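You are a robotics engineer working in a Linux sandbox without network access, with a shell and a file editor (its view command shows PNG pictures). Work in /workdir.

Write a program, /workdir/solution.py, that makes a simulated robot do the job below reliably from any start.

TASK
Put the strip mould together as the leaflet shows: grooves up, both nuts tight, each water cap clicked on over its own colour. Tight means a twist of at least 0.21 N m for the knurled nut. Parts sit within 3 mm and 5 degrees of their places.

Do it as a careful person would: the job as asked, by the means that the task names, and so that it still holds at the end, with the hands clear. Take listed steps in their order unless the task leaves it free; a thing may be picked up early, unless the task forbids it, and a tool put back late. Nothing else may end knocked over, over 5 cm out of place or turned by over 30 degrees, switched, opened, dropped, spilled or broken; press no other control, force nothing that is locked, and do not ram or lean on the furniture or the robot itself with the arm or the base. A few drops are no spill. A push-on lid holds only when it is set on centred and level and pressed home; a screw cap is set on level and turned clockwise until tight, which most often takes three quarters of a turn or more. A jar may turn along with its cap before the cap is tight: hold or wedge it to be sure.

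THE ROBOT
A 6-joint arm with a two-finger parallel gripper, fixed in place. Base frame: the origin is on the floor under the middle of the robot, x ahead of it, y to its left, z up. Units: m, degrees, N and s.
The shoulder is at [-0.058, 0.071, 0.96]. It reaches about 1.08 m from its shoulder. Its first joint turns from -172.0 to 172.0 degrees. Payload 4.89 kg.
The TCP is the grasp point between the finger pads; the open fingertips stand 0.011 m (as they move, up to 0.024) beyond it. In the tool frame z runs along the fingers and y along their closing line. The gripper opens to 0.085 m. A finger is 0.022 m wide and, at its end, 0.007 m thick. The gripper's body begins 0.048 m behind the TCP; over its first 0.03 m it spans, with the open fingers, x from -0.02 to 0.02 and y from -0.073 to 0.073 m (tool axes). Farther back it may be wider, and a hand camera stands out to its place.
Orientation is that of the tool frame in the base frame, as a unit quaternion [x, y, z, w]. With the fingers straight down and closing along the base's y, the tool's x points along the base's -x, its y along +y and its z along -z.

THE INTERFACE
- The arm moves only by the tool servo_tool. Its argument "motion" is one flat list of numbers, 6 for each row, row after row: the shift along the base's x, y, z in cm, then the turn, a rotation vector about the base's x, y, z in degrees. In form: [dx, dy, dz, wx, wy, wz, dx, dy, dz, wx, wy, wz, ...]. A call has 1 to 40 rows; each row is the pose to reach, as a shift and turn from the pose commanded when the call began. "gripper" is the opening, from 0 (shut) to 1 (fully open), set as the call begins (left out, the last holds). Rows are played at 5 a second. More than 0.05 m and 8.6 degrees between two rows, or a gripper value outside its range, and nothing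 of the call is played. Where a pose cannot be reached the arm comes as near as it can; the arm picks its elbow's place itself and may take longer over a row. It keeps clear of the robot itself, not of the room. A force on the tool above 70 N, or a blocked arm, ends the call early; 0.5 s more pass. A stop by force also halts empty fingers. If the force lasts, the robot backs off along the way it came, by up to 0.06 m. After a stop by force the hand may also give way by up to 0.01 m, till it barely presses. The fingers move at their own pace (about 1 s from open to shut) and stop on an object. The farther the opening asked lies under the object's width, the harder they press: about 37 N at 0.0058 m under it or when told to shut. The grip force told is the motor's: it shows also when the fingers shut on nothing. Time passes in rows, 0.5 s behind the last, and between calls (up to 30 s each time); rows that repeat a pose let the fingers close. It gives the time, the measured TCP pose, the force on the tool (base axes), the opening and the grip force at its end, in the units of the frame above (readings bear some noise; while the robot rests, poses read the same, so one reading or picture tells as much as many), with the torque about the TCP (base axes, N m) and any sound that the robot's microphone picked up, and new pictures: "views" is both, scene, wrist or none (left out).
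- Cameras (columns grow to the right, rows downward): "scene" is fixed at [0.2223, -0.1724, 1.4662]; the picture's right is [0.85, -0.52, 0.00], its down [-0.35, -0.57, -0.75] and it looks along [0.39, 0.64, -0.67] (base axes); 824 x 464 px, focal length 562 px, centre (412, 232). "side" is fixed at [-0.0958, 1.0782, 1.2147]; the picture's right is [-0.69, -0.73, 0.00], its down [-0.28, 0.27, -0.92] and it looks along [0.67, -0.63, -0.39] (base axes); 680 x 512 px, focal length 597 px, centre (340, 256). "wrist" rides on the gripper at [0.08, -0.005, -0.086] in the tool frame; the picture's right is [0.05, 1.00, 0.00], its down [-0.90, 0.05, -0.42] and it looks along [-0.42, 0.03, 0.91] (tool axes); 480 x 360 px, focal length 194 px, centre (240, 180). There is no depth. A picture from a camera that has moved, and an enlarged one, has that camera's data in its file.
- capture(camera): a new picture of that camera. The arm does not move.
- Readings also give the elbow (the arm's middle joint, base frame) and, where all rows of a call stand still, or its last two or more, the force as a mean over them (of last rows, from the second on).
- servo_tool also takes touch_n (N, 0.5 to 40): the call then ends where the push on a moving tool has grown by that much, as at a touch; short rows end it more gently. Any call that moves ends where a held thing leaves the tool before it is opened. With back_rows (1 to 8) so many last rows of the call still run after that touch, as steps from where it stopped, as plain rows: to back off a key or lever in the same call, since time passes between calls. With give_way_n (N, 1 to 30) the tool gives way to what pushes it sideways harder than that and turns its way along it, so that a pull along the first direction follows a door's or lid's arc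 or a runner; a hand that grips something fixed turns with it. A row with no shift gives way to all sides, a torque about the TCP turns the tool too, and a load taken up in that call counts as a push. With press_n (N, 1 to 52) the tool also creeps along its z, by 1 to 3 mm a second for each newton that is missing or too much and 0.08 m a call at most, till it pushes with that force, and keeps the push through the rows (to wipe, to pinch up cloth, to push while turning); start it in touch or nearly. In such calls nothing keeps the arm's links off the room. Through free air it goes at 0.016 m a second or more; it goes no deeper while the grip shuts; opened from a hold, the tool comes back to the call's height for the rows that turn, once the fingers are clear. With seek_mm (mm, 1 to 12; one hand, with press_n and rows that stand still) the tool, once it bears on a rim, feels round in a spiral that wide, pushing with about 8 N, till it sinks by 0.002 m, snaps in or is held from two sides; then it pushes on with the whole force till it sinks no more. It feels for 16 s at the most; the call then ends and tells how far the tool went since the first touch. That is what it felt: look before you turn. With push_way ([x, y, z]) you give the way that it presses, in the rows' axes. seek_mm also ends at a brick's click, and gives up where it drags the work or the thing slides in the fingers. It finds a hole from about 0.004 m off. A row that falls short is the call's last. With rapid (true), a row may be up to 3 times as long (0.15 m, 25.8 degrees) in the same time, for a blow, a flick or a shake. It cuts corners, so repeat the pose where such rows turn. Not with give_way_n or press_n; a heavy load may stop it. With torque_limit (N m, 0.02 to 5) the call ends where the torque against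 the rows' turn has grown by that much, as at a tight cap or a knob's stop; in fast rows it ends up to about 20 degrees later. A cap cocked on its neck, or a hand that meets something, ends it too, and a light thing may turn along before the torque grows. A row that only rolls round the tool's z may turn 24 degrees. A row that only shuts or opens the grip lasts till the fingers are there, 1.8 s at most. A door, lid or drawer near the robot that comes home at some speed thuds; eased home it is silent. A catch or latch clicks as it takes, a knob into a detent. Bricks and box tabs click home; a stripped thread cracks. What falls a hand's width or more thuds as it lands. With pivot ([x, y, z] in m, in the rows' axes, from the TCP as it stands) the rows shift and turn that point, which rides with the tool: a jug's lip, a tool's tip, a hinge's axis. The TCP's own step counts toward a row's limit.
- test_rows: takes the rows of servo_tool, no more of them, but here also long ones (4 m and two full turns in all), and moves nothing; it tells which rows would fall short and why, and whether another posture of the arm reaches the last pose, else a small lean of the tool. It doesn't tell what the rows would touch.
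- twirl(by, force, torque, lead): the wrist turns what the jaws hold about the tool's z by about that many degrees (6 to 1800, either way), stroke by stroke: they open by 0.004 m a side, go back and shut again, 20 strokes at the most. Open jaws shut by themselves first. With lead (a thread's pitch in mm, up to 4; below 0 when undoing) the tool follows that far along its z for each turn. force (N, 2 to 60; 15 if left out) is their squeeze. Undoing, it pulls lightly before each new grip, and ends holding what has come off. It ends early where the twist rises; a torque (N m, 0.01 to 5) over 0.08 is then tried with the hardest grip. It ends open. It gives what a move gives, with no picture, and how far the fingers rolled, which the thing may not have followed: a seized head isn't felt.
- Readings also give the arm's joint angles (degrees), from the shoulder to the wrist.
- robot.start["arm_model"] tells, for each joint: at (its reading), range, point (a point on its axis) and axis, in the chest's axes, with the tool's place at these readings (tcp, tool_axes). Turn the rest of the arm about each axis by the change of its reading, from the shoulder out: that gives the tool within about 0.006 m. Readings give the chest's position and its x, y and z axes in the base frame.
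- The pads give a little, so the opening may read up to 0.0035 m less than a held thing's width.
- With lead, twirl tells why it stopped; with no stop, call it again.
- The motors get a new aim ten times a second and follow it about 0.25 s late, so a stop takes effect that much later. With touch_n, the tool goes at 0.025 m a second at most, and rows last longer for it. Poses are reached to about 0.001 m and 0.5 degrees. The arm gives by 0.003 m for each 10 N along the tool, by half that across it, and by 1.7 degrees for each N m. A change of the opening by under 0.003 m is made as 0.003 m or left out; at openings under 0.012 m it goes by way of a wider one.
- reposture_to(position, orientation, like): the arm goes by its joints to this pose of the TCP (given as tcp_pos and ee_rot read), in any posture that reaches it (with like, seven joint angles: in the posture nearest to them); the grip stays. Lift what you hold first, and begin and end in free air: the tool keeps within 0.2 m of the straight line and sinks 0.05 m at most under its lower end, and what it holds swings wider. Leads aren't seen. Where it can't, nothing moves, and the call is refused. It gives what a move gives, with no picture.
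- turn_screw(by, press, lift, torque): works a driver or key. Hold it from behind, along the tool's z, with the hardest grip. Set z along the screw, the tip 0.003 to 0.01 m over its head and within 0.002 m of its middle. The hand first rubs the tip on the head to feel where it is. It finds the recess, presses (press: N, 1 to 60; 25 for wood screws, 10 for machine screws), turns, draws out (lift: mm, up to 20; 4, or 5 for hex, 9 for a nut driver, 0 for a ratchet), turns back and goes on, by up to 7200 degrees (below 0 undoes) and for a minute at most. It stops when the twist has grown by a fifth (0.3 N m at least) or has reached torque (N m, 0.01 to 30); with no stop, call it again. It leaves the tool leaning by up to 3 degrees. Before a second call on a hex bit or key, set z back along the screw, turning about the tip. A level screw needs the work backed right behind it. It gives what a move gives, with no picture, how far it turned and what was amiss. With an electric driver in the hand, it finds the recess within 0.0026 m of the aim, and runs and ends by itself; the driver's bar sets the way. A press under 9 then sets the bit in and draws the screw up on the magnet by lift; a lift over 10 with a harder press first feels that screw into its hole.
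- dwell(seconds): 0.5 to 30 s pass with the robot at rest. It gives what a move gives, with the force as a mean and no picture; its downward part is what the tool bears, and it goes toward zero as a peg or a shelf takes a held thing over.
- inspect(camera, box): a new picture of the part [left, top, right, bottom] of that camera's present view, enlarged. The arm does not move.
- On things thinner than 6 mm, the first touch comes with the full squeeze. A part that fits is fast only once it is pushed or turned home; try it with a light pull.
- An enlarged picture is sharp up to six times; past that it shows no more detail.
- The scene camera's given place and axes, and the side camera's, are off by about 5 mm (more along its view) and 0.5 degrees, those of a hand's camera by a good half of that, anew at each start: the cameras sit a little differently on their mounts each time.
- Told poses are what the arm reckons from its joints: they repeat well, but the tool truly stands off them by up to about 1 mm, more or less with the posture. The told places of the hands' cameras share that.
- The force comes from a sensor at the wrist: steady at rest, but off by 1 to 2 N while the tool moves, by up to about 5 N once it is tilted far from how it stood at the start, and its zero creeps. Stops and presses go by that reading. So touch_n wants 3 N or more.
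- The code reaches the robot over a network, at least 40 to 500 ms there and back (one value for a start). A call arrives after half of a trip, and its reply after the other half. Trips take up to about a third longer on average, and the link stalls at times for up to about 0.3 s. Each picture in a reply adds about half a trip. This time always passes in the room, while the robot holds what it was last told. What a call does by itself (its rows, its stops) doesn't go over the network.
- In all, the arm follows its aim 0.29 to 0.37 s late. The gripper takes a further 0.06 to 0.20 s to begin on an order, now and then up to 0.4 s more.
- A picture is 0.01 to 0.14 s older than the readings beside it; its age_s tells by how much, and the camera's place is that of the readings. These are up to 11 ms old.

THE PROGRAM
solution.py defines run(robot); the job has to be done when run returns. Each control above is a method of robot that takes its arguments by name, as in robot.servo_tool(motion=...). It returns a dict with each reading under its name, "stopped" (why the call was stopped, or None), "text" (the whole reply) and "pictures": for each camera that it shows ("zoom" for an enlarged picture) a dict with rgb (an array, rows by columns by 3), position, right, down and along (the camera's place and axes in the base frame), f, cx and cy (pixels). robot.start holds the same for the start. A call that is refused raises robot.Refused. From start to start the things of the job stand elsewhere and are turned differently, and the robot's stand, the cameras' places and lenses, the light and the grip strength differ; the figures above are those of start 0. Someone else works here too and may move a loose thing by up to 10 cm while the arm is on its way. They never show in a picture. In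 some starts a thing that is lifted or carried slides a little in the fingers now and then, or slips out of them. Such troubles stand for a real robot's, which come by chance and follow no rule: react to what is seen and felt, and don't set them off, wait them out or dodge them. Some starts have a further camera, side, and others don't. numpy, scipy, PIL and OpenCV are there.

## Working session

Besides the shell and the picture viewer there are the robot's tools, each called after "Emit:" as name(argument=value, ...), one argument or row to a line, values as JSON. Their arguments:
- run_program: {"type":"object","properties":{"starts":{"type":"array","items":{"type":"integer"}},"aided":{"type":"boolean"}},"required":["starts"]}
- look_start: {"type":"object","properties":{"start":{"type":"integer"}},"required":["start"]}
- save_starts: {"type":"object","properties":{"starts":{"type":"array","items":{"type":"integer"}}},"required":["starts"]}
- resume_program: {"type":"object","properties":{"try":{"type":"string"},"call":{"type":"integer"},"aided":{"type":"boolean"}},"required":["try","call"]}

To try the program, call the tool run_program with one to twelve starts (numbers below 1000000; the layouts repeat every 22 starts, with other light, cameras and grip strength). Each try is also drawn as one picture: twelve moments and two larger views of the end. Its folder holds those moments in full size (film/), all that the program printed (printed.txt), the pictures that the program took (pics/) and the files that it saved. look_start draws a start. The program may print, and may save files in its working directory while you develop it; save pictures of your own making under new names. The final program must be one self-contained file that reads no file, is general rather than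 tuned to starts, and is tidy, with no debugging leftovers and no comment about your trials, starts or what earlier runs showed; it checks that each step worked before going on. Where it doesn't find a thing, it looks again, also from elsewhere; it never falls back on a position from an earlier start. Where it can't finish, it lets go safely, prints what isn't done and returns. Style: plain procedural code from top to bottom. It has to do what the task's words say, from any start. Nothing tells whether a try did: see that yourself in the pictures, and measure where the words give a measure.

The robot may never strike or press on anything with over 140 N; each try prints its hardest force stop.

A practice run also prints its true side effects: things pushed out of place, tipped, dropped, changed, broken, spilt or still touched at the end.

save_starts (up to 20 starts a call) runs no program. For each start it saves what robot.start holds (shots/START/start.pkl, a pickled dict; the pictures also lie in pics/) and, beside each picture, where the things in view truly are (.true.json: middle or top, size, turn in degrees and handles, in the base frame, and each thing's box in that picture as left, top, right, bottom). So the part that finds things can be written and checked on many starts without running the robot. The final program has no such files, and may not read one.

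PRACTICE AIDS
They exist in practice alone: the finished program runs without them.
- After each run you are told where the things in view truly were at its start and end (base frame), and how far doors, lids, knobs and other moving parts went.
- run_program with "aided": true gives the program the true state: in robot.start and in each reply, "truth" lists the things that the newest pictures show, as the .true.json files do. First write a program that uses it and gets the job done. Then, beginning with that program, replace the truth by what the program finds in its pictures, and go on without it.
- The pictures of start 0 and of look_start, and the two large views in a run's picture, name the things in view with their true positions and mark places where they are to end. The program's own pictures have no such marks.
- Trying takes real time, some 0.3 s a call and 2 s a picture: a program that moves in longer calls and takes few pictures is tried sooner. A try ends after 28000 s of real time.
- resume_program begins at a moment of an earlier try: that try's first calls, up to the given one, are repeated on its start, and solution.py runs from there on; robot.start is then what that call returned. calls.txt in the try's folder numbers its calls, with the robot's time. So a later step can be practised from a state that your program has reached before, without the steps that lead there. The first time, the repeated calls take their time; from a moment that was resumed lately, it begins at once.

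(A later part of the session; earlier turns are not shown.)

```bash
cd /workdir && cat src/60_survey.py src/70_ways.py
```

```text
# ---------------------------------------------------------------- finding the parts

CELL = 2.0  # of the bench map
COLOUR = {"top plate": "light", "rack": "wood", "cavity insert": "copper",
          "red cap": "red", "blue cap": "blue", "guide bush": "brass", "runner block": "brass",
          "locating ring": "plain", "knurled nut": "plain", "end stop": "plain",
          "sprue bush": "plain", "guide pillar": "plain"}
KIT = {"top plate": 1, "cavity insert": 2, "rack": 1, "red cap": 2, "blue cap": 2, "guide bush": 2,
       "runner block": 1, "locating ring": 1, "knurled nut": 2, "sprue bush": 1, "end stop": 2,
       "guide pillar": 2}


def cells(shape=(400, 610)):
    """Offsets from the middle of a map with so many cells, at the height where it cuts things."""
    y, x = (np.indices(shape) - (np.array(shape)[:, None, None] - 1) / 2) * CELL
    return np.dstack([x, y, 0 * x + 7])


def bench_maps(views):
    """For each colour, and for bare bench: in what share of the views each cell shows it."""
    grid = apply(S.bench, cells())
    sums, total = {}, 1e-9
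    for view in views:
        pixels = project(view, grid)
        covered = hidden(view, grid[::4, ::4].reshape(-1, 3)).reshape(grid[::4, ::4, 0].shape)
        covered = cv2.resize(cv2.dilate(covered.astype(np.uint8), None), grid.shape[1::-1]) > 0
        seen = in_picture(view, pixels) & ~covered
        weight = seen / norm(grid - camera_of(view)[:3, 3], axis=2) ** 2 * 1e5
        rgb = sample(cv2.GaussianBlur(view.rgb, (0, 0), 0.8), pixels).astype(np.float32)
        middle_of_bench = seen & (norm((cells()[..., :2] - (0, -80)) / (2, 1), axis=2) < 220)
        if middle_of_bench.sum() < 500:
            continue
        plain = np.median(rgb[middle_of_bench], axis=0) + 8
        tone = np.log((rgb + 8) / plain)
        for tolerance in (0.3, 0.16, 0.12):
            bare = (abs(tone.mean(2)) < tolerance) & (np.ptp(tone, axis=2) < 0.1) & seen
            spread = cv2.blur(np.dstack([tone * bare[..., None], bare]), (41, 41))
            tone -= spread[..., :3] / (spread[..., 3:] + 0.02)
        masks = colour_masks(rgb, np.sqrt(plain / plain.mean()))
        masks = {name: mask & ~bare for name, mask in masks.items()}
        masks.update(bare=bare, light=masks["plain"] & (tone.mean(2) > -0.1))
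        for name, mask in masks.items():
            sums[name] = sums.get(name, 0) + weight * mask
        total = total + weight
    return {name: (value / total).astype(np.float32) for name, value in sums.items()}


def footprint(kind, T, shape, margin=0.0):
    """The cells of a map of that shape which the thing covers; T is from the map's middle."""
    outline = apply(T, edges(kind, 3)[0])[:, :2] / CELL + (np.array(shape[::-1]) - 1) / 2
    mask = np.zeros(shape, np.uint8)
    cv2.fillConvexPoly(mask, cv2.convexHull((outline * 16).astype(np.int32)), 1, shift=4)
    return ndimage.distance_transform_edt(mask == 0) * CELL <= margin


def prospects(kind, rest, colour_map, allowed):
    """The poses where the map looks most like the thing in this resting position."""
    size = norm(np.ptp(apply(rest, corners(kind)), axis=0)[:2])
    shape = (int(size / CELL / 2) * 2 + 15,) * 2
    yaws = [0] if is_round(kind, rest) else np.arange(-90, 90, np.clip(600 / size, 3, 15))
    matches = []
    for yaw in yaws:
        inner, near, outer = (footprint(kind, pose(yaw=yaw) @ rest, shape, margin) for margin in (1, 5, 11))
        rim = outer & ~near
        matches.append(cv2.filter2D(colour_map ** 1.5, -1, inner / inner.sum() - rim / rim.sum()))
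    apart = np.zeros_like(allowed)
    for level in (0.3, 0.5, 0.7, 0.9):
        _, patches, boxes, _ = cv2.connectedComponentsWithStats((colour_map > level).astype(np.uint8))
        apart |= ((boxes[:, 2:4].max(1) < size + 100) & (boxes[:, 4] > 0.2 * inner.sum()))[patches]
    best = np.max(matches, axis=0) * allowed * ndimage.binary_dilation(apart, iterations=8)
    best_yaw, found = np.argmax(matches, axis=0), []
    while len(found) < 60 and best.max() > 0.15:
        i, j = np.unravel_index(best.argmax(), best.shape)
        T = pose(*cells()[i, j, :2], yaw=yaws[best_yaw[i, j]]) @ rest
        found.append((best[i, j], S.bench @ T))
        best[footprint(kind, T, best.shape, 8)] = 0
    return found


def nearest_views(views, point, count):
    seeing = [view for view in views if in_picture(view, project(view, point), 10)
              and not hidden(view, point[None])[0]]
    return sorted(seeing, key=lambda view: norm(camera_of(view)[:3, 3] - point))[:count]


def turned(kind, T, swing_of_ends, count):
    """Guesses at a pose, turned a little either way."""
    most = 0 if is_round(kind, T) else min(60, np.degrees(2 * swing_of_ends / extent(kind).max()))
    pivot = pose(*apply(T, middle(kind)))
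    return [pivot @ pose(yaw=turn) @ inv(pivot) @ T for turn in np.unique(np.linspace(-most, most, count))]


def discover(kind, count, views, maps, rests):
    """Poses of up to count things of a kind that lie on the bench and are not yet known."""
    allowed = np.ones(maps["bare"].shape, bool)
    for other, T in scenery():
        allowed &= ~footprint(other, inv(S.bench) @ T, allowed.shape, 3)
    rough, rated, found = [], [], []
    for rest in rests:
        for match, T in prospects(kind, rest, maps[COLOUR[kind]] * allowed, allowed):
            near = nearest_views(views, apply(T, middle(kind)), 4)
            T, score = search(kind, turned(kind, T, 18, 11), near[:3], 7.5, 1.5)
            rough.append((score + 0.1 * match, match, T, near))
    for r, match, T, near in sorted(rough, key=lambda entry: -entry[0])[:count + 6]:
        T = search(kind, turned(kind, T, 3, 7), near, 2, 1)[0]
        T, score = fit(kind, T, near, [3, 3, 0, 0, 0, 0 if is_round(kind, T) else 5], scenery(), 1)
        dev(kind, match, score, (inv(S.bench) @ T)[:2, 3].round(), r)  #dev
        rated.append((score + 0.3 * match, score, T))
    for _, score, T in sorted(rated, key=lambda entry: -entry[0]):
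        apart = all(outside(kind, apply(inv(U) @ T, middle(kind))) > 6 for U in found)
        if apart and score > (0.33 if T[2, 2] > 0.99 else 0.42):
            found.append(T)
    return found[:count]


def read_map(image, points):
    return sample(image, apply(inv(S.bench), points)[..., :2] / CELL + (np.array(image.shape[::-1]) - 1) / 2)


def find_leaflet(light):
    """The leaflet leans back from its bright lower edge, behind the mould."""
    def brightness(T, x, y):
        return read_map(light, apply(T, np.c_[x, 0 * x + y, 0 * x]))

    x = np.arange(-150, 151, 10)
    T = max((S.base @ pose(0, y, 6, yaw) for y in range(45, 220, 2) for yaw in range(-30, 31)),
            key=lambda T: (brightness(T, x, 4) + brightness(T, x, 12) - 2 * brightness(T, x, -4)).sum())
    x = np.arange(-400, 400)
    run = np.cumsum(np.max([brightness(T, x, y) for y in (3, 6)], axis=0) - brightness(T, x, -5) - 0.3)
    gain = np.where(abs(x - x[:, None] - 430) < 70, run - run[:, None], -np.inf)
    left, right = x[list(np.unravel_index(gain.argmax(), gain.shape))]
    half = (right - left) / 2 / S.scale  # the model widens upward, where it is less certain
    SHAPES["leaflet"] = [solid((0, half + 1, 2), (1.5 * half, half + 8, 7), at=(0, 2))]
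    add_thing("leaflet", T @ pose((left + right) / 2, roll=-25))


def survey():
    """Look the bench over from above, each time from somewhat other places."""
    spread, ahead = [(1, 0), (1.25, 35), (0.8, -35)][S.surveys % 3]
    S.surveys += 1
    views = []
    if S.surveys > 1:
        travel(within_reach(raised(before_leaflet(S.aim), S.table + 200 - S.aim[2, 3])))
    slide(within_reach(raised(S.aim, S.table + 280 - S.aim[2, 3])), width=85)
    for x, y in ((330, 30), (330, -170), (110, -170), (-110, -170), (-330, -170), (-330, 30), (0, -30)):
        T = within_reach(S.bench @ hand_down([40 + x * spread, y + ahead, 280], 90))
        play(swing(S.aim, T) + [T])
        views.append(mosaic("wrist", 3, (0, 0), S.lens.rgb.shape[1::-1]))
    return views


def move_base(T):
    """Take T as the mould's pose; what is fitted to it goes along."""
    for thing in S.things:
        if thing.fitted:
            thing.pose = T @ inv(S.base) @ thing.pose
    S.base = T


def follow_base(views):
    """Make sure where the mould stands."""
    views = nearest_views(views, S.base[:3, 3], 3)
    on_it = [(thing.kind, inv(S.base) @ thing.pose) for thing in S.things[1:] if thing.fitted]
    for most, reach, step in ((1, 4, 1), (40, 130, 5)):
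        guesses = [S.base @ pose(yaw=yaw) for yaw in np.linspace(-most, most, most + 3)]
        T = search("base", guesses, views, reach, step)[0]
        T = search("base", turned("base", T, 4, 7), views, 5, 1)[0]
        T, score = fit("base", T, views, [3, 3, 0, 0, 0, 2], [(kind, T @ U) for kind, U in on_it], 1)
        dev('follow base', score, change(S.base, T))  #dev
        if score > 0.35:
            return move_base(T)
    raise Trouble("the mould is not found again")


def find_pillars(views):
    for rack in things("rack"):
        rated = []
        for x in (-45, 0, 45):
            T = rack.pose @ pose(x * S.scale, 0, 4 * S.scale)
            near = nearest_views(views, T[:3, 3], 4)
            T = search("guide pillar", [T], near, 3, 1, scenery())[0]
            rated.append(fit("guide pillar", T, near, [3, 3, 0, 0, 0, 0], scenery(), 1))
        dev('pillars', [round(float(r[1]), 2) for r in rated])  #dev
        for T, score in sorted(rated, key=lambda entry: -entry[1])[:lacking("guide pillar")]:
            if score > 0.33:
                add_thing("guide pillar", T)


def lacking(kind):
    return KIT[kind] - len(things(kind))


def take_stock(views):
    """Find the mould, the leaflet, the loose parts and whatever else lies about."""
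    S.things = [thing for thing in S.things if thing.fitted or thing.kind == "leaflet"]
    follow_base(views)
    if not things("leaflet"):
        find_leaflet(bench_maps(views)["light"])
    maps = bench_maps(views)
    for rolls in ([0], [90, -90, 180]):
        for kind in filter(lacking, KIT):
            if kind == "guide pillar" and rolls == [0]:
                find_pillars(views)
            rests = [resting(kind, pose(roll=roll)) for roll in rolls]
            for T in discover(kind, lacking(kind), views, maps, rests) if lacking(kind) else ():
                add_thing(kind, T)
    known = np.zeros(maps["bare"].shape, bool)
    for kind, T in scenery():
        known |= footprint(kind, inv(S.bench) @ T, known.shape, 45 if kind == "leaflet" else 12)
    rest = ndimage.binary_opening((maps["bare"] < 0.15) & ~known, iterations=2)
    _, patches, boxes, _ = cv2.connectedComponentsWithStats(rest.astype(np.uint8))
    small = (boxes[:, 2:4].max(1) * CELL < 250)[patches] & ndimage.binary_erosion(rest)
    S.clutter = np.vstack([apply(raised(S.bench, z), cells()[small]) for z in (-3, 5, 13)])
    S.ground += [thing.pose[:2, 3] for thing in S.things]
    dev('STOCK lacking', {kind: lacking(kind) for kind in KIT if lacking(kind)}, [(t.kind, round(t.pose[2, 2], 1)) for t in S.things[2:] if t.pose[2, 2] < 0.99 and t.kind != 'leaflet'])  #dev


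# ---------------------------------------------------------------- keeping clear

def surface(kind):
    """Points all over a thing's skin, in its own frame."""
    if kind not in S.skins:
        box, step = corners(kind), 8 if kind == "leaflet" else 2.5
        axes = [np.linspace(a, b, int((b - a) / step) + 2) for a, b in zip(box[0], box[-1])]
        grid = np.stack(np.meshgrid(*axes), -1).reshape(-1, 3)
        gap = outside(kind, grid)
        S.skins[kind] = np.vstack([grid[(gap < 0.01) & (gap > -step)], edges(kind, step)[0]])
    return S.skins[kind]


def obstacles(without=None):
    return cKDTree(np.vstack([S.clutter] + [apply(T, surface(kind)) for kind, T in scenery(without)]))


def clearance(poses, width, tree, load=()):
    """The least gap between the robot, with the points of its load, and all else."""
    balls = [robot_balls(T, width) for T in poses]
    balls += [np.c_[apply(T, load), np.zeros(len(load))] for T in poses if len(load)]
    balls = np.vstack(balls)
    nearest = tree.query(balls[:, :3], distance_upper_bound=70)[0]
    return (np.minimum(nearest, balls[:, 2] - S.table + 6) - balls[:, 3]).min()


def before_leaflet(T):
    """The pose, drawn forward to where the hand turns clear of the leaflet."""
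    card = things("leaflet")[0].pose
    back = np.cross([0, 0, 1], card[:3, 0])
    return pose(*-back * max(0, (T[:3, 3] - card[:3, 3]) @ back + 150)) @ T


def ways_out(T, height):
    """Ways from T into free air: straight up, also forward, or round the leaflet's end as well."""
    card = things("leaflet")[0].pose
    up = within_reach(raised(T, height - T[2, 3]), 0)
    aside = within_reach(pose(*card[:3, 0] * 70 * np.sign(apply(inv(card), T[:3, 3])[0])) @ up, 0)
    return [up], [up, before_leaflet(up)], [up, aside, before_leaflet(aside)]


def travel(goal, width=None):
    """Go to goal by the lowest way on which the robot and its load keep clear."""
    tree = obstacles(S.held)
    load = apply(S.grip, edges(S.held.kind, 6)[0]) if S.held else ()
    widest = max(S.width, width or 0)
    ends = [(T, min(6, clearance([T], widest, tree, load)) - 2) for T in (S.aim, goal)]

    def is_clear(T):  # it may be as tight as at the way's ends only close to them
        gap = min(10, *(gap + norm(change(end, T) * [1, 1, 0, 3, 3, 3]) / 8 for end, gap in ends))
        return slack(T) > -1 and clearance([T], widest, tree, load) > gap

    lowest = S.table + 110
    if S.held:
        lowest = S.table + 27 + max(T[2, 3] - apply(T, load)[:, 2].min() for T in (S.aim, goal))
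    for height in max(S.aim[2, 3], goal[2, 3], lowest) + np.array([0, 10, 20, 30, 45, 60, 80, 120]):
        for out, back in sorted(product(ways_out(S.aim, height), ways_out(goal, height)),
                                key=lambda pair: len(pair[0] + pair[1])):
            stops = out + back[::-1]
            rows = line(S.aim, stops[0], 20)
            rows += [T for A, B in zip(stops, stops[1:]) for T in [A] + swing(A, B)]
            rows += [stops[-1]] + line(stops[-1], goal, 20) + [goal]
            if all(is_clear(T) for A, B in zip([S.aim] + rows, rows) for T in line(A, B, 14)):
                dev('travel height', height - S.table, 'stops', len(out), len(back))  #dev
                if not play(rows, width):
                    raise Trouble("the arm was stopped on its way")
                return
    raise Trouble("there is no clear way")
```

```bash
cd /workdir && cat src/80_grip.py src/90_job.py
```

```text
# ---------------------------------------------------------------- gripping

# Height of the fingertips over a part's foot when it is held for putting in.
GRIP_HEIGHT = {"runner block": 13.5, "cavity insert": 15, "end stop": 13.5, "guide pillar": 35,
               "top plate": 1.5, "guide bush": 12.5, "sprue bush": 12.5, "locating ring": 1.5,
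               "knurled nut": 4, "red cap": 4, "blue cap": 4}
EITHER_WAY_UP = ("end stop", "guide pillar", "top plate", "locating ring")


def grips(kind, T, lean=0.0, height=None, shift=0.0):
    """Hand poses, each with the width it shuts on, that take the thing lying at T."""
    centre, skin = apply(T, middle(kind)), apply(T, edges(kind, 2)[0])
    height = GRIP_HEIGHT[kind] * S.scale if height is None else height
    height += T[2, 3] - resting(kind, T)[2, 3] + 11 * abs(np.sin(np.radians(lean)))
    level_axis = T[:3, 0 if abs(T[2, 2]) > 0.99 or not is_round(kind) and abs(T[2, 0]) < 0.9 else 2]
    found = []
    for yaw in heading(level_axis) + np.arange(0, 360, 15 if is_round(kind, T) else 90):
        H = hand_down(apply(pose(*centre[:2], height, yaw), [shift, 0, 0]), yaw, lean)
        width = np.ptp(skin @ H[:3, 1])
        if width < 70:
            found.append((H @ pose(z=-tip_length(width)), width))
    return found


def bite(kind, grip, width):
    """How far the pads reach over the thing when it sits so in the hand."""
    skin = apply(grip, surface(kind))
    touched = skin[(abs(skin[:, 1]) > width / 2 - 1) & (abs(skin[:, 0]) < 11) & (skin[:, 2] < tip_length(width))]
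    return norm(np.ptp(touched[:, [0, 2]], axis=0)) if len(touched) else 0.0


def room_for(H, width, tree):
    """How freely the hand, so far open, comes to H and leaves it; below zero if it cannot."""
    way = [H, H @ pose(z=-15), H @ pose(z=-50), raised(H, 20), raised(H, 42)]
    return clearance(way + [raised(H, 90)], width, tree) if all(slack(T) > 1 for T in way) else -100.0


def ease(H, width, tree):
    """A mark for a hand pose: room counts most, then an unwound wrist."""
    room = room_for(H, width, tree)
    return min(room, 8) - abs(roll_of(H)) / 100 if room > 0.5 else -np.inf


def picture_of(kind, T, margin):
    box = corners(kind)
    return look(apply(T, box + np.sign(box - middle(kind)) * margin), 4 if is_long(kind) else 1)


def is_there(thing, reach):
    """Look at a thing where it is thought to be; if it is there, take over its exact pose."""
    kind, T, others = thing.kind, thing.pose, scenery(thing)
    views = [picture_of(kind, T, reach)]
    T = search(kind, turned(kind, T, reach / 2, 7), views, reach, 0.75, others)[0]
    T, score = fit(kind, T, views, [3, 3, 0, 0, 0, 0 if is_round(kind, T) else 5], others, 1)
    dev('there', kind, score, change(inv(S.base) @ thing.pose, inv(S.base) @ T).round(2))  #dev
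    if score > 0.28:
        thing.pose = T
    return score > 0.28


def sight_load():
    """See how the part sits in the fingers."""
    kind, axes, others = S.held.kind, S.hand[:3, :3], scenery(S.held)
    T = S.hand @ S.grip
    views = [picture_of(kind, T, 5)]
    spin = 0 if is_round(kind, S.grip) else 1
    kept, kept_score = fit(kind, T, views, [0.5, 0.5, 0.02, 0.5, 0.05, spin], others, 0.5, axes)
    pads = S.hand @ pose(z=tip_length(S.width) - 5)
    guesses = [pads @ pose(pitch=tilt) @ inv(pads) @ T
               for tilt in np.linspace(-1, 1, 13) * (9 if is_long(kind) else 24)]
    T = search(kind, guesses, views, 9, 0.75, others, axes.T[[0, 2]])[0]
    T, score = fit(kind, T, views, [2, 1, 3, 1, 4, spin], others, 1, axes)
    dev('load', kind, kept_score, change(S.grip, inv(S.hand) @ kept).round(2), score, change(S.grip, inv(S.hand) @ T).round(2))  #dev
    if max(score, kept_score) < 0.28:
        raise Trouble(f"the {kind} is not seen in the fingers")
    S.grip = inv(S.hand) @ (T if score > kept_score + (0.05 if is_long(kind) else 0.12) else kept)


def opening(kind, grip):
    """How far the fingers open to pass down either side of the thing."""
    skin = apply(grip, surface(kind))
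    return 2 * abs(skin[abs(skin[:, 0]) < 14, 1]).max() + 12


def pick(thing, H, width, askew=None):
    """Take the thing with the hand at H; set askew from there, the fingers turn it as they shut."""
    kind, wanted = thing.kind, inv(H) @ thing.pose
    offset = np.eye(4) if askew is None else askew
    travel(H @ offset @ pose(z=-50), opening(kind, inv(offset) @ wanted))
    if not is_there(thing, 8):
        raise Trouble(f"the {kind} is not where it was")
    H = thing.pose @ inv(wanted) @ offset
    if not slide(H, step=5, touch_n=6):
        raise Trouble("the fingers met something")
    play([H], width=0)
    if not -4 < S.width - width < (2.5 if askew is None else 8):
        let_go(12)
        raise Trouble(f"the fingers did not shut on the {kind}")
    grip = inv(S.hand @ inv(offset)) @ thing.pose
    grip[1, 3] -= apply(grip, middle(kind))[1]
    if askew is None:
        thing.pose = S.hand @ grip
        is_there(thing, 2)
        grip = inv(S.hand) @ thing.pose
    S.held, S.grip = thing, grip
    dev('grip', S.width - width, change(wanted, S.grip).round(2))  #dev
    if not slide(raised(S.aim, 18 if kind == "guide pillar" else 8), step=4):
        raise Trouble(f"the {kind} did not come along")


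def let_go(by=8):
    play([S.aim], width=S.width + by)
    if S.held:
        S.held.pose = S.hand @ S.grip
    S.held = None


def back_off(by=45):
    slide(within_reach(S.aim @ pose(z=-by), 0), step=12, rest=1)


def free_spot(thing, rest, grip, width):
    """The nearest pose on the bench where the held thing can be left, and gripped again with ease."""
    kind, tree = thing.kind, obstacles(thing)
    card = cKDTree(apply(things("leaflet")[0].pose, surface("leaflet"))[:, :2])
    spots = apply(raised(S.bench, -7), cells()[::8, ::8].reshape(-1, 3))
    spots = spots[(Delaunay(S.ground).find_simplex(spots[:, :2]) >= 0)
                  & (tree.query(spots + [0, 0, 7])[0] > 32) & (card.query(spots[:, :2])[0] > 80)]
    skin = edges(kind, 6)[0]
    for spot in sorted(spots, key=lambda spot: norm(spot - thing.pose[:3, 3])):
        if slack(tool_pose(spot + [0, 0, 100], np.array([0, 0, -1]), 0)) < 12:
            continue
        rated = []
        for yaw in range(0, 360, 20):
            T = pose(*spot, yaw) @ rest
            points = apply(T, skin)
            inside = Delaunay(S.ground).find_simplex((points[:, :2] + spot[:2]) / 2).min() >= 0
            if inside and tree.query(points)[0].min() > 10 and room_for(T @ inv(grip), width + 10, tree) > 5:
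                rated.append((abs(roll_of(T @ inv(grip)) - roll_of(thing.pose @ inv(grip))), T))
        for _, T in sorted(rated, key=lambda entry: entry[0]):
            if any(room_for(H, w + 12, tree) > 6 for H, w in grips(kind, T)):
                return T
    raise Trouble("there is no free spot on the bench")


def set_down(T):
    """Stand the held part on the bench at T."""
    thing = S.held
    travel(raised(T, 27) @ inv(S.grip))
    sight_load()
    slide(raised(T, 24) @ inv(S.grip))
    slide(raised(T, -1.5) @ inv(S.grip), step=3, touch_n=5)
    if (S.hand @ S.grip)[2, 3] > T[2, 3] + 5:
        raise Trouble(f"the {thing.kind} met something")
    let_go(10)
    thing.pose = T
    back_off()


def awkward_grips(kind, T):
    """Leaning, shifted and askew grips on the thing lying at T, the plainest first."""
    long = is_long(kind)
    shifts = (0, -15, -30) if long else (0, 4, 8, -4)
    skews = (0, 8, -8, 16, -16, 24, -24) if long else (0,) if is_round(kind, T) else range(-45, 46, 15)
    for lean, skew, shift in sorted(product(range(-48, 49, 8), skews, shifts),
                                    key=lambda way: (way[0] / 30) ** 2 + abs(way[1]) / 8 + abs(way[2]) / 20):
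        height = 1.5 + 0.3 * abs(skew) * long
        for H, width in grips(kind, T, lean, height, shift * np.sign(lean)):
            if long:
                about = pose(z=apply(inv(H) @ T, middle(kind))[2], pitch=90)
            else:
                about = inv(H) @ pose(*apply(T, middle(kind)))
            if skew == 0:
                yield lean, H, width, None
            elif width < 20:
                yield lean, H, width, about @ pose(yaw=skew) @ inv(about)


def bring_round(thing):
    """Set a part that lies too far out, hemmed in or on the wrong face down anew."""
    kind, T, tree = thing.kind, thing.pose, obstacles(thing)
    upright = T[2, 2] > 0.99
    for room in (4, 0.5):
        for lean, H, width, askew in awkward_grips(kind, T):
            grip, start = inv(H) @ T, H if askew is None else H @ askew
            tipped = T if upright else H @ pose(pitch=90 * np.sign(lean)) @ grip
            if not upright and (abs(lean) < 40 or tipped[2, 2] < T[2, 2] + 0.5):
                continue
            if slack(start) < 0 or abs(roll_of(start)) > 165 or bite(kind, grip, width) < 5:
                continue
            rest, balls = resting(kind, tipped), hand_balls(width)
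            if (room_for(start, opening(kind, inv(start) @ T), tree) > room
                    and (apply(rest @ inv(grip), balls[:, :3])[:, 2] - balls[:, 3]).min() > 1):
                spot = free_spot(thing, rest, grip, width)
                dev('bring', kind, lean, change(H, start)[3:].round(), grip[0, 3].round(), room, roll_of(H), (inv(S.base) @ T)[:2, 3].round(), (inv(S.base) @ spot)[:2, 3].round())  #dev
                pick(thing, H, width, askew)
                return set_down(spot)
    raise Trouble(f"the {kind} cannot be gripped")


# ---------------------------------------------------------------- putting in

# How far a part goes down from where it first meets its guide, and how far short of its
# seat it may stop and yet be caught by the guide.
TRAVEL = {"runner block": (12, 7.5), "cavity insert": (12, 9.3), "end stop": (12, 7.5), "guide pillar": (12, 6),
          "top plate": (35, 12), "guide bush": (34, 7.5), "sprue bush": (11, 7.5), "locating ring": (11, 6.5),
          "knurled nut": (15, 12), "red cap": (12, 7), "blue cap": (12, 7)}


def direct_plan(kind, seat):
    """The loose part and the grip with which it goes straight to its seat, if there is one."""
    for lean in (0,) if kind == "knurled nut" else (0, 6, -6, 12, -12):
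        plans = []
        for thing in things(kind):
            if thing.fitted or thing.pose[2, 2] < 0.99:
                continue
            tree = obstacles(thing)
            early = 9 if kind == "cavity insert" else 2
            starts = [(ease(H, w + 12, tree), H, w) for H, w in grips(kind, thing.pose, lean)]
            ends = [(ease(raised(H, early), w + 8, tree), H, w) for H, w in grips(kind, seat, lean)]
            for (first, H, width), (second, goal, other_width) in product(starts, ends):
                if first + second > -np.inf and abs(width - other_width) < 2:
                    plans.append((first + second - width / 15, thing, H, width, goal @ inv(H) @ thing.pose))
        if plans:
            dev('plan', lean, max(plan[0] for plan in plans))  #dev
            return max(plans, key=lambda plan: plan[0])[1:]


def sight_base(point):
    """See exactly where the mould is, round a point of it."""
    view = look(point + np.array(list(product((-70, 70), (-70, 70), (0,)))), 4)
    S.held.pose = S.hand @ S.grip
    others = scenery(S.things[0])
    T = search("base", [S.base], [view], 3, 0.75, others)[0]
    T, score = fit("base", T, [view], [2, 2, 0.02, 0, 0, 0.3], others, 1)
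    dev('base', score, change(np.eye(4), inv(S.base) @ T).round(2))  #dev
    if score < 0.28:
        raise Trouble("the mould is not where it was")
    move_base(raised(T, S.table - T[2, 3]))


def lower_in(place):
    """Lower the held part into its place on the mould; returns how far short it stopped."""
    kind = S.held.kind
    depth, caught = np.array(TRAVEL[kind]) * S.scale
    for nudge in ((0, 0), (0, 0), (1.2, 0), (-1.2, 0), (0, 1.2), (0, -1.2), (2.4, 0), (-2.4, 0)):
        sight_load()
        sight_base((S.base @ place)[:3, 3])
        goal = S.base @ place @ inv(S.grip) @ pose(*nudge)
        slide(raised(goal, depth + 3))
        slide(raised(goal, -2), step=2, touch_n=10)
        if is_long(kind):  # an end that catches tilts it in the fingers
            sight_load()
        short = (apply(S.hand @ S.grip, corners(kind)) - apply(S.base @ place, corners(kind)))[:, 2].max()
        if not is_long(kind):
            short = S.hand[2, 3] - goal[2, 3]
        dev('LOWERED', kind, nudge, change(inv(S.base) @ goal, inv(S.base) @ S.hand).round(2), short)  #dev
        if short < caught:
            return short
        slide(raised(goal, depth + 5), step=6, rest=1)
    raise Trouble(f"the {kind} does not go in")


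def press(thing, force):
    """Press a part with the fingertips till it snaps in or bears the force; returns its height over its seat."""
    width = {"guide bush": 16, "locating ring": 27}.get(thing.kind, 0) * S.scale
    top = apply(thing.pose, [0, 0, corners(thing.kind)[:, 2].max()])
    tree = obstacles(thing)
    yaws = heading(thing.pose[:, 0]) + np.arange(0, 360, 15 if is_round(thing.kind) else 180)
    H = max((hand_down(top + [0, 0, 0.1 * abs(lean)], yaw, lean) @ pose(z=-tip_length(width))
             for yaw in yaws for lean in (0, 6, -6, 12, -12)),
            key=lambda H: ease(raised(H, 8), width, tree) - norm(change(S.aim, H)[3:]) / 100 - 50 * abs(H[2, 0]))
    back_off(35)
    play(swing(S.aim, raised(H, 22)) + [raised(H, 22)] * 3, width)
    slide(raised(H, -4), step=2, touch_n=10)
    for _ in range(10):
        if S.clicked or S.force[2] > force or not slide(raised(S.aim, -2.5), rest=2):
            break
    height = S.hand[2, 3] - H[2, 3]
    dev('PRESSED', thing.kind, S.force[2], height, S.clicked)  #dev
    slide(raised(H, 12), step=6)
    return height


def tighten():
    """Run the nut down its stud until it takes the twist; ask for less only if the fingers slip."""
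    for torque in (0.35,) * 5 + (0.3, 0.3, 0.26, 0.26):
        note(S.robot.twirl(by=1800, force=20, torque=torque, lead=1.5))
        S.aim, S.steady = S.hand.copy(), 0
        dev_move([S.aim], {})  #dev
        if S.reply["stopped"]:
            break
    S.held = None
    return "torque asked for" in S.reply["text"]


def is_seated(thing):
    """Whether the picture shows the part in its seat."""
    views = [picture_of(thing.kind, thing.pose, 6)]
    freedom = [0.5, 0.5, 0.1, 0, 0, 0 if is_round(thing.kind) else 1]
    T, score = fit(thing.kind, thing.pose, views, freedom, scenery(thing), 1)
    dev('seated', thing.kind, score, change(inv(S.base) @ thing.pose, inv(S.base) @ T).round(2))  #dev
    return score > 0.25


def put_in(kind, place):
    """Fetch a part of this kind and fit it in its place on the mould."""
    plan = direct_plan(kind, S.base @ place)
    for _ in range(3):
        loose = [thing for thing in things(kind) if not thing.fitted]
        if plan is None and loose:
            bring_round(min(loose, key=lambda thing: norm(thing.pose[:3, 3] - S.shoulder)))
            plan = direct_plan(kind, S.base @ place)
    if plan is None:
        raise Trouble(f"no {kind} is at hand")
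    thing, H, width, seat = plan
    place = inv(S.base) @ seat
    pick(thing, H, width)
    travel(raised(seat, TRAVEL[kind][0] * S.scale + 8) @ inv(S.grip))
    S.clicked = False
    short = lower_in(place)
    done = True
    if kind == "knurled nut":
        done = tighten()
    else:
        let_go()
    thing.pose = S.base @ place
    if kind.endswith("cap"):
        done = press(thing, 50) < 0.2 or S.clicked
    elif kind != "knurled nut" and short > 1.5:
        done = any(press(thing, force) < 2 for force in (12, 40))
    back_off()
    if not (is_seated(thing) and done):
        raise Trouble(f"the {kind} is not home")
    thing.fitted = True


def steps(views):
    """The leaflet's steps: each part with its place on the mould."""
    places = [("runner block", 0, 0, 8), ("cavity insert", 0, 19, 8), ("cavity insert", 0, -19, 8),
              ("end stop", -109, 0, 8), ("end stop", 109, 0, 8),
              ("guide pillar", -130, 0, 8), ("guide pillar", 130, 0, 8), ("top plate", 0, 0, 30),
              ("guide bush", -130, 0, 31), ("guide bush", 130, 0, 31), ("sprue bush", 0, 0, 31),
              ("locating ring", 0, 0, 42), ("knurled nut", -62, 0, 42), ("knurled nut", 62, 0, 42)]
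    for x, y in NIPPLES:
        collar = apply(S.base, [apply(pose(x, y, 18, yaw), [7, 0, 0]) * S.scale for yaw in range(0, 360, 30)])
        red, _, blue = np.median([sample(view.rgb, project(view, collar))
                                  for view in nearest_views(views, collar[0], 3)], axis=(0, 1))
        places.append(("red cap" if red > blue else "blue cap", x, y, 18.5))
    return [(kind, pose(*np.array(at) * S.scale, yaw=90 * (kind == "end stop"))) for kind, *at in places]


def get_clear():
    """After a mishap: leave what is still held on the bench and lift the hand."""
    play([S.aim] * 5)
    if S.held and S.width > 5:
        slide(within_reach(raised(S.aim, 10), 0))
        set_down(free_spot(S.held, resting(S.held.kind, pose()), S.grip, S.width))
    else:
        S.held = None
        back_off(30)


def run(robot):
    begin(robot)
    find_base()
    calibrate()
    views = survey()
    take_stock(views)
    dev_save('stock.pkl')  #dev
    to_do = steps(views)
    to_do = dev_steps(to_do)  #dev
    mishaps = 0
    while to_do and mishaps < 3:
        try:
            devlog('=====', to_do[0][0], to_do[0][1][:2, 3].round())  #dev
            if mishaps:
                get_clear()
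                take_stock(survey())
            put_in(*to_do[0])
            to_do, mishaps = to_do[1:], 0
        except Trouble as trouble:
            devlog('TROUBLE', trouble)  #dev
            mishaps += 1
    if to_do:
        print("Not done:", ", ".join(kind for kind, _ in to_do))
    else:
        travel(within_reach(S.base @ hand_down([0, -100, 200], 90)))
```

```bash
cd /workdir && cat dev/devhooks.py; cat dev/off.py; cat dev/t4.py; cat dev/plot.py; cat tools/ed.py; cat tools/lg.sh; ls dev tools cache runs | head -200
```

```text
import pickle, time, traceback, sys
np.set_printoptions(suppress=True, precision=2, linewidth=200)
DEV = SimpleNamespace(n=0, t0=time.time(), moves=True, save=True, log=None)
def devlog(*a):
    if DEV.log is None: DEV.log = open('dev.log', 'a')
    print(*a, file=DEV.log, flush=True)
def dev(*a):
    devlog('  ', *[round(float(x), 3) if isinstance(x, (float, np.floating)) else x for x in a])
STD = ('clock', 'tcp_pos', 'ee_rot', 'wrist_force', 'torque', 'width', 'grip_force', 'joint angles', 'elbow', 'chest position', 'chest axes', 'mean force', "joints allow a turn about the tool's z of")
def dev_move(batch, options):
    r = S.reply
    extra = [l[:220] for l in r['text'].split('\n') if l.split(':')[0] not in STD]
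    B = inv(S.base) if hasattr(S, 'base') else np.eye(4)
    devlog('      mv t=%.0f n=%d' % (r['clock'], len(batch)), {k: (round(v, 3) if isinstance(v, float) else v) for k, v in options.items()}, 'p', (B @ S.hand)[:3, 3].round(1), 'err', change(B @ batch[-1], B @ S.hand).round(2), 'F', (B[:3, :3] @ S.force).round(1), 'T', (B[:3, :3] @ r['torque']).round(2), 'w %.1f g %.0f' % (S.width, r['grip_force']), *extra)
def dev_view(view):
    DEV.n += 1
    view.n = DEV.n
    if DEV.save:
        d = dict(vars(view)); d['rgb'] = cv2.imencode('.jpg', view.rgb, [cv2.IMWRITE_JPEG_QUALITY, 97, cv2.IMWRITE_JPEG_SAMPLING_FACTOR, cv2.IMWRITE_JPEG_SAMPLING_FACTOR_444])[1]
        d['state'] = dev_state()
        with open('views.pkl', 'ab') as f: pickle.dump(d, f)
    devlog('      view', DEV.n, view.rgb.shape[:2], 'f', round(view.f), 'real %.0f' % (time.time() - DEV.t0))
def dev_state():
    return {k: v for k, v in vars(S).items() if k not in ('robot', 'lens', 'reply', 'views', 'clutter', 'bare', 'tree', 'ground', 'skins')}

def dev_save(name):
    with open(name, 'wb') as f: pickle.dump(({k: v for k, v in vars(S).items() if k not in ('robot', 'reply')}, SHAPES), f)
def dev_load(robot, name):
    d, sh = pickle.load(open(name, 'rb'))
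    S.__dict__.update(d); SHAPES.update(sh); S.robot = robot; note(robot.start)
def dev_steps(to_do):
    return [s for s in to_do if not (DEV.skip_nuts and s[0] == 'knurled nut')]
DEV.skip_nuts = False
"""offline harness: exec(open('dev/off.py').read())"""
import os; os.environ["OMP_NUM_THREADS"] = os.environ["OPENBLAS_NUM_THREADS"] = "1"
import glob, sys, pickle, json
sys.path.insert(0, '/workdir/tools')
from views import load_views
import util
for _f in sorted(glob.glob('/workdir/src/[1-9]*.py')):
    exec(compile(open(_f).read(), _f, 'exec'))
exec(open('/workdir/dev/devhooks.py').read())
def devlog(*a): print(*a)
def restore(run, upto=None):
    k = int(run.split('start')[-1])
    vs = load_views(run)
    v = vs[-1] if upto is None else [v for v in vs if v.n == upto][0]
    S.__dict__.clear(); S.__dict__.update(v.state)
    if glob.glob(run + '/stock.pkl'): SHAPES['leaflet'] = pickle.load(open(run + '/stock.pkl', 'rb'))[1]['leaflet']
    return k, {v.n: v for v in vs}
def true_things(k):
    out = []
    for t in util.truth(k % 22):
        out.append((t['name'], np.array(t['centre']) * 1000, t))
    return out
def overlay(view, things, scale=1.0, crop=None):
    im = view.rgb[..., ::-1].copy()
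    im = cv2.resize(im, None, fx=scale, fy=scale, interpolation=cv2.INTER_CUBIC)
    for kind, T in things:
        p, w = visible_edges(kind, T, view, [], 1.5)
        for u in (project(view, apply(T, p)) + 0.5) * scale - 0.5:
            cv2.circle(im, tuple((u * 16).round().astype(int)), 6, (0, 255, 0), -1, cv2.LINE_AA, 4)
    return im
def crop_overlay(view, kind, T, size=600, extra=(), margin=12, draw=True):
    px = project(view, apply(T, corners(kind)))
    c = (px.min(0) + px.max(0)) / 2; h = np.ptp(px, axis=0).max() / 2 + margin
    s = size / (2 * h)
    M = np.array([[s, 0, -(c[0] - h) * s], [0, s, -(c[1] - h) * s]])
    im = cv2.warpAffine(view.rgb[..., ::-1].copy(), M, (size, size), flags=cv2.INTER_CUBIC)
    if draw:
      for kk, TT in [(kind, T), *extra]:
        p, w = visible_edges(kk, TT, view, [o for o in [(kind, T), *extra] if o[1] is not TT], max(0.7, 7 / (s * pixels_per_mm(view, T[:3, 3]))))
        for u in project(view, apply(TT, p)) * s + M[:, 2]:
            if abs(u).max() < 2000: cv2.circle(im, tuple((u * 16).round().astype(int)), 8, (0, 255, 0), -1, cv2.LINE_AA, 4)
    cv2.putText(im, str(getattr(view, 'n', '')), (3, 14), 0, 0.5, (0, 255, 255))
    return im
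def sheet(ims, cols, out='/tmp/a.png'):
    ims = list(ims)
    while len(ims) % cols: ims.append(0 * ims[0])
    cv2.imwrite(out, np.vstack([np.hstack(ims[i:i + cols]) for i in range(0, len(ims), cols)]))
def surveys_of(vs):
    ns = [n for n in sorted(vs) if vs[n].rgb.shape[:2] == (1080, 1440)]
    return [[vs[n] for n in ns[i:i + 7]] for i in range(0, len(ns) - 6, 7)]
def use_state(view):
    S.__dict__.clear(); S.__dict__.update(pickle.loads(pickle.dumps(view.state))); S.skins = {}; S.ground = []
def events(run_):
    out = []; n = 0
    for l in open(run_ + '/dev.log'):
        w = l.split()
        if w and w[0] == 'view': n = int(w[1])
        if w and w[0] in ('there', 'load', 'seated'): out.append((w[0], ' '.join(w[1:3]), n))
        if w and w[0] == 'base' and n > 5: out.append(('base', 'base', n))
    return out
def subject(view, kind):
    use_state(view)
    th = S.held or min(things(kind), key=lambda t: norm(t.pose[:3, 3] - apply(S.hand, [0, 0, 50])))
    return th, (S.hand @ S.grip if S.held else th.pose)
"""planner test with a kinematic stand-in"""
exec(open('/workdir/dev/off.py').read())
VERB = '-v' in sys.argv
def dev(*a):
    if VERB or a[0] in ('bring',) or (a[0]=='plan' and a[1]): print('   ', *[round(float(x),2) if isinstance(x,(float,np.floating)) else x for x in a])
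def play(poses, width=None, **options):
    for T in poses:
        if slack(T) < -2.5: print('      OUT OF REACH', round(slack(T),1), round(roll_of(T)), [f.name for f in traceback.extract_stack()[-4:-1]]); break
    prev = S.aim
    for T in poses:
        v = change(prev, T); prev = T
        assert norm(v[:3]) <= 50 and norm(v[3:]) <= 8.6, v
    DEV.rows += len(poses) + 4
    S.aim = poses[-1].copy(); S.hand = S.aim.copy()
    if width is not None: S.width = width if width > 0 else DEV.w
    S.clicked = True; S.force = np.zeros(3)
    return True
_pick = pick
def pick(thing, H, width, skew=None):
    DEV.w = width - 1
    _pick(thing, H, width, skew)
    DEV.w = 0
def is_there(thing, reach): return True
def sight_load(): pass
def sight_base(p): pass
def is_seated(t): return True
def tighten():
    S.aim = tool_pose(S.aim[:3,3] - [0,0,9], S.aim[:3,2], 100); S.hand = S.aim.copy(); S.held = None; S.width += 8
    return True
for k in [int(a) for a in sys.argv[1:] if a.isdigit()]:
    d, sh = pickle.load(open('/workdir/cache/stock%d.pkl' % k, 'rb'))
    S.__dict__.clear(); S.__dict__.update(d); SHAPES.update(sh)
    DEV.rows = 0; DEV.w = 0
    print('LAYOUT', k)
    for kind, place in S.to_do:
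        t0 = time.time()
        try:
            put_in(kind, place)
        except Trouble as t:
            print('  TROUBLE', kind, place[:2,3].round(), t, [f.name for f in traceback.extract_tb(t.__traceback__)[1:]])
            S.held = None; S.aim = within_reach(S.base @ hand_down([0,-100,200],90)); S.hand = S.aim.copy()
        if time.time() - t0 > 4 or VERB: print('  ', kind, 'time %.1f' % (time.time() - t0))
    print('  rows', DEV.rows)
exec(open('/workdir/dev/off.py').read())
def topmap(k=None, extra=(), s=0.6):
    if k is not None:
        d, sh = pickle.load(open('/workdir/cache/stock%d.pkl' % k, 'rb'))
        S.__dict__.clear(); S.__dict__.update(d); SHAPES.update(sh)
    W, H = int(1300*s), int(800*s)
    im = np.full((H, W, 3), 255, np.uint8)
    B = inv(S.base)
    px = lambda p: (apply(B, p)[..., :2] * [s, -s] + [W/2, H/2]).round().astype(np.int32)
    for p in px(S.clutter): cv2.circle(im, tuple(p), 1, (200,200,200), -1)
    for kind, T in scenery():
        cv2.polylines(im, [cv2.convexHull(px(apply(T, edges(kind,3)[0])))], True, (0,0,0), 1)
        cv2.putText(im, kind.split()[-1][:5], tuple(px(T[:3,3]) + [8,0]), 0, 0.35, (0,0,200))
    a = np.radians(np.arange(0,360,1))
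    lim=[]
    for t in a:
        r = max(r for r in range(600,1000,4) if slack(tool_pose(np.r_[S.shoulder[:2] + r*np.array([np.cos(t),np.sin(t)]), S.table+40], np.array([0,0,-1.]),0))>0) if not lim else lim[0][1]
        lim.append((np.r_[S.shoulder[:2] + r*np.array([np.cos(t),np.sin(t)]),S.table], r))
    cv2.polylines(im, [px(np.array([l[0] for l in lim]))], True, (255,0,0), 1)
    cv2.putText(im, str(k), (5,20), 0, 0.6, (0,0,0))
    return im
if __name__ == '__main__' and sys.argv[0].endswith('plot.py'):
    sheet([topmap(int(k)) for k in sys.argv[1:]], 2)
def sub(path, old, new):
    path = '/workdir/src/' + path if not path.startswith(('/', 'src', 'dev')) else path
    s = open(path).read(); assert s.count(old) == 1, (path, old, s.count(old)); open(path, 'w').write(s.replace(old, new))
def redef(path, name, new):
    """replace a top-level function"""
    import re
    path = '/workdir/src/' + path
    s = open(path).read()
    m = re.search(r'^def %s\(.*?(?=^\S|\Z)' % name, s, re.S | re.M)
    first = s.index('\n', m.start())
    m2 = re.search(r'^\S|\Z', s[first:], re.M)
    end = first + m2.start()
    open(path, 'w').write(s[:m.start()] + new.strip('\n') + ('\n\n\n' if new.strip() else '') + s[end:])
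#!/bin/sh
# lg.sh run : the log without moves, views and survey details
grep -v -E '^      (mv|view)|^   (top plate|cavity insert|rack|red cap|blue cap|guide bush|runner block|locating ring|knurled nut|sprue bush|end stop|guide pillar|calib|spot|adjust|travel|pillars) ' /workdir/runs/$1/dev.log | sed 's/  */ /g; s/np.float64//g' | cut -c1-${2:-170}
cache:
stock0.pkl
stock1.pkl
stock10.pkl
stock11.pkl
stock12.pkl
stock13.pkl
stock14.pkl
stock15.pkl
stock16.pkl
stock17.pkl
stock18.pkl
stock19.pkl
stock2.pkl
stock20.pkl
stock21.pkl
stock3.pkl
stock4.pkl
stock5.pkl
stock6.pkl
stock7.pkl
stock8.pkl
stock9.pkl

dev:
cal0.pkl
devhooks.py
e1.py
e2.py
e3.py
e4.py
e5.py
e6.py
e7.py
e8.py
explib.py
geo.py
m1.py
m2.py
mkstock.py
nonuts.py
off.py
plot.py
t1.py
t10.py
t11.py
t12.py
t13.py
t2.py
t3.py
t4.py
t5.py
t6.py
t7.py
t8.py
t9.py

runs:
002_start0
004_start0
005_start0
006_start0
008_start0
008_start1
008_start2
009_start12
009_start15
009_start17
009_start3
009_start6
009_start8
010_start10
011_start0
011_start12
011_start2
011_start6
012_start0
012_start1
012_start2
012_start3
012_start4
012_start5
012_start6
012_start7
013_start2
014_start11
014_start13
014_start14
014_start16
014_start18
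014_start19
014_start20
014_start21
014_start34
014_start37
014_start39
014_start9
015_start14
016_start14
017_start14

tools:
ed.py
lg.sh
mont.py
mv.sh
stats.py
util.py
views.py
```

View /workdir/start0/pics/000_scene.png

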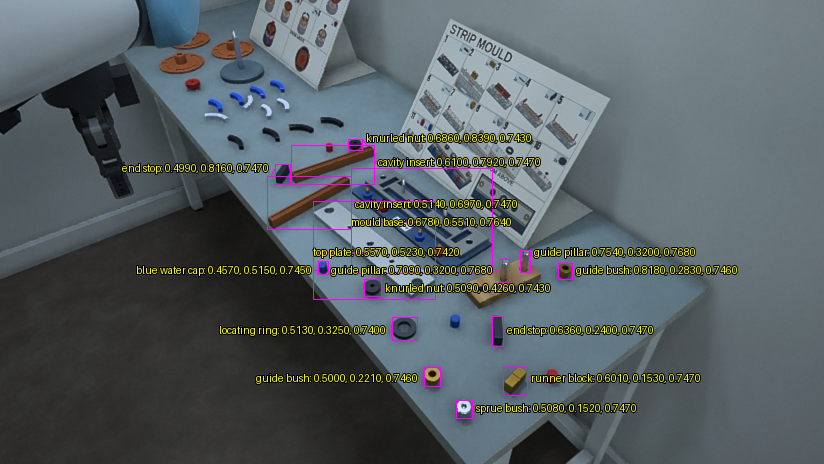

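```bash
cd /workdir && (time python3 dev/t4.py 21 9 11 13 14) 2>&1 | cut -c1-220 & cd /workdir && (python3 dev/t4.py 16 18 19 20 8 > /tmp/t4b.txt 2>&1); wait; cut -c1-220 /tmp/t4b.txt; python3 dev/plot.py 21 8
```

```text
LAYOUT 21
   cavity insert time 5.3
    bring cavity insert 24 [0. 0. 0.] 2.0 4 10.57 [-285.  104.] [-233.   33.]
    bring end stop -24 [0. 0. 0.] -2.0 4 158.69 [-373.   53.] [-329.  -31.]
    plan 6 10.85
  TROUBLE knurled nut [59.  0.] there is no clear way ['put_in', 'pick', 'pick', 'travel']
   knurled nut time 8.1
  rows 2111
LAYOUT 9
   cavity insert time 7.3
    plan 12 9.04
  rows 1974
LAYOUT 11
    bring runner block -24 [0. 0. 0.] -2.0 4 162.27 [-311.   97.] [-297.  -31.]
   cavity insert time 8.4
    bring knurled nut -8 [0. 0. 0.] 4.0 4 50.2 [290. 121.] [327.  33.]
  rows 2216
LAYOUT 13
   cavity insert time 4.2
  rows 2004
LAYOUT 14
    bring runner block -32 [0. 0. 0.] -4.0 4 -138.38 [-268.  -48.] [-217. -175.]
   cavity insert time 7.5
    bring cavity insert -40 [0. 0. 0.] -6.0 4 -151.85 [-327. -101.] [-217. -159.]
    bring end stop -48 [ 0.  0. 15.] -7.0 4 -143.9 [-252.   46.] [-169.  -95.]
    plan 6 15.11
    plan 6 10.76
    bring knurled nut -8 [0. 0. 0.] -0.0 4 96.13 [271. 244.] [279. 209.]
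  rows 2445

real	2m53.977s
user	2m52.950s
sys	0m0.120s
LAYOUT 16
   cavity insert time 6.4
  rows 1980
LAYOUT 18
    bring runner block -32 [0. 0. 0.] -4.0 4 124.14 [-417.  -27.] [-345. -111.]
   cavity insert time 8.7
    bring end stop 8 [0. 0. 0.] 0.0 4 0.56 [-307.   -4.] [-265.  -31.]
  rows 2221
LAYOUT 19
    plan 6 8.56
   cavity insert time 6.6
    bring cavity insert -16 [0. 0. 0.] -1.0 4 163.32 [-324. -179.] [-233. -175.]
    bring end stop -32 [0. 0. 0.] -4.0 4 151.21 [-338.  -81.] [-217. -143.]
    plan 6 15.07
    plan 6 10.8
  rows 2256
LAYOUT 20
   cavity insert time 8.7
    plan 6 8.44
  rows 1992
LAYOUT 8
   cavity insert time 7.8
    bring cavity insert -16 [ 7. -3.  2.] -2.0 4 -102.03 [-393. -125.] [-313. -127.]
   cavity insert time 5.1
  TROUBLE end stop [110.   0.] the end stop cannot be gripped ['put_in', 'bring_round']
  rows 2005
```

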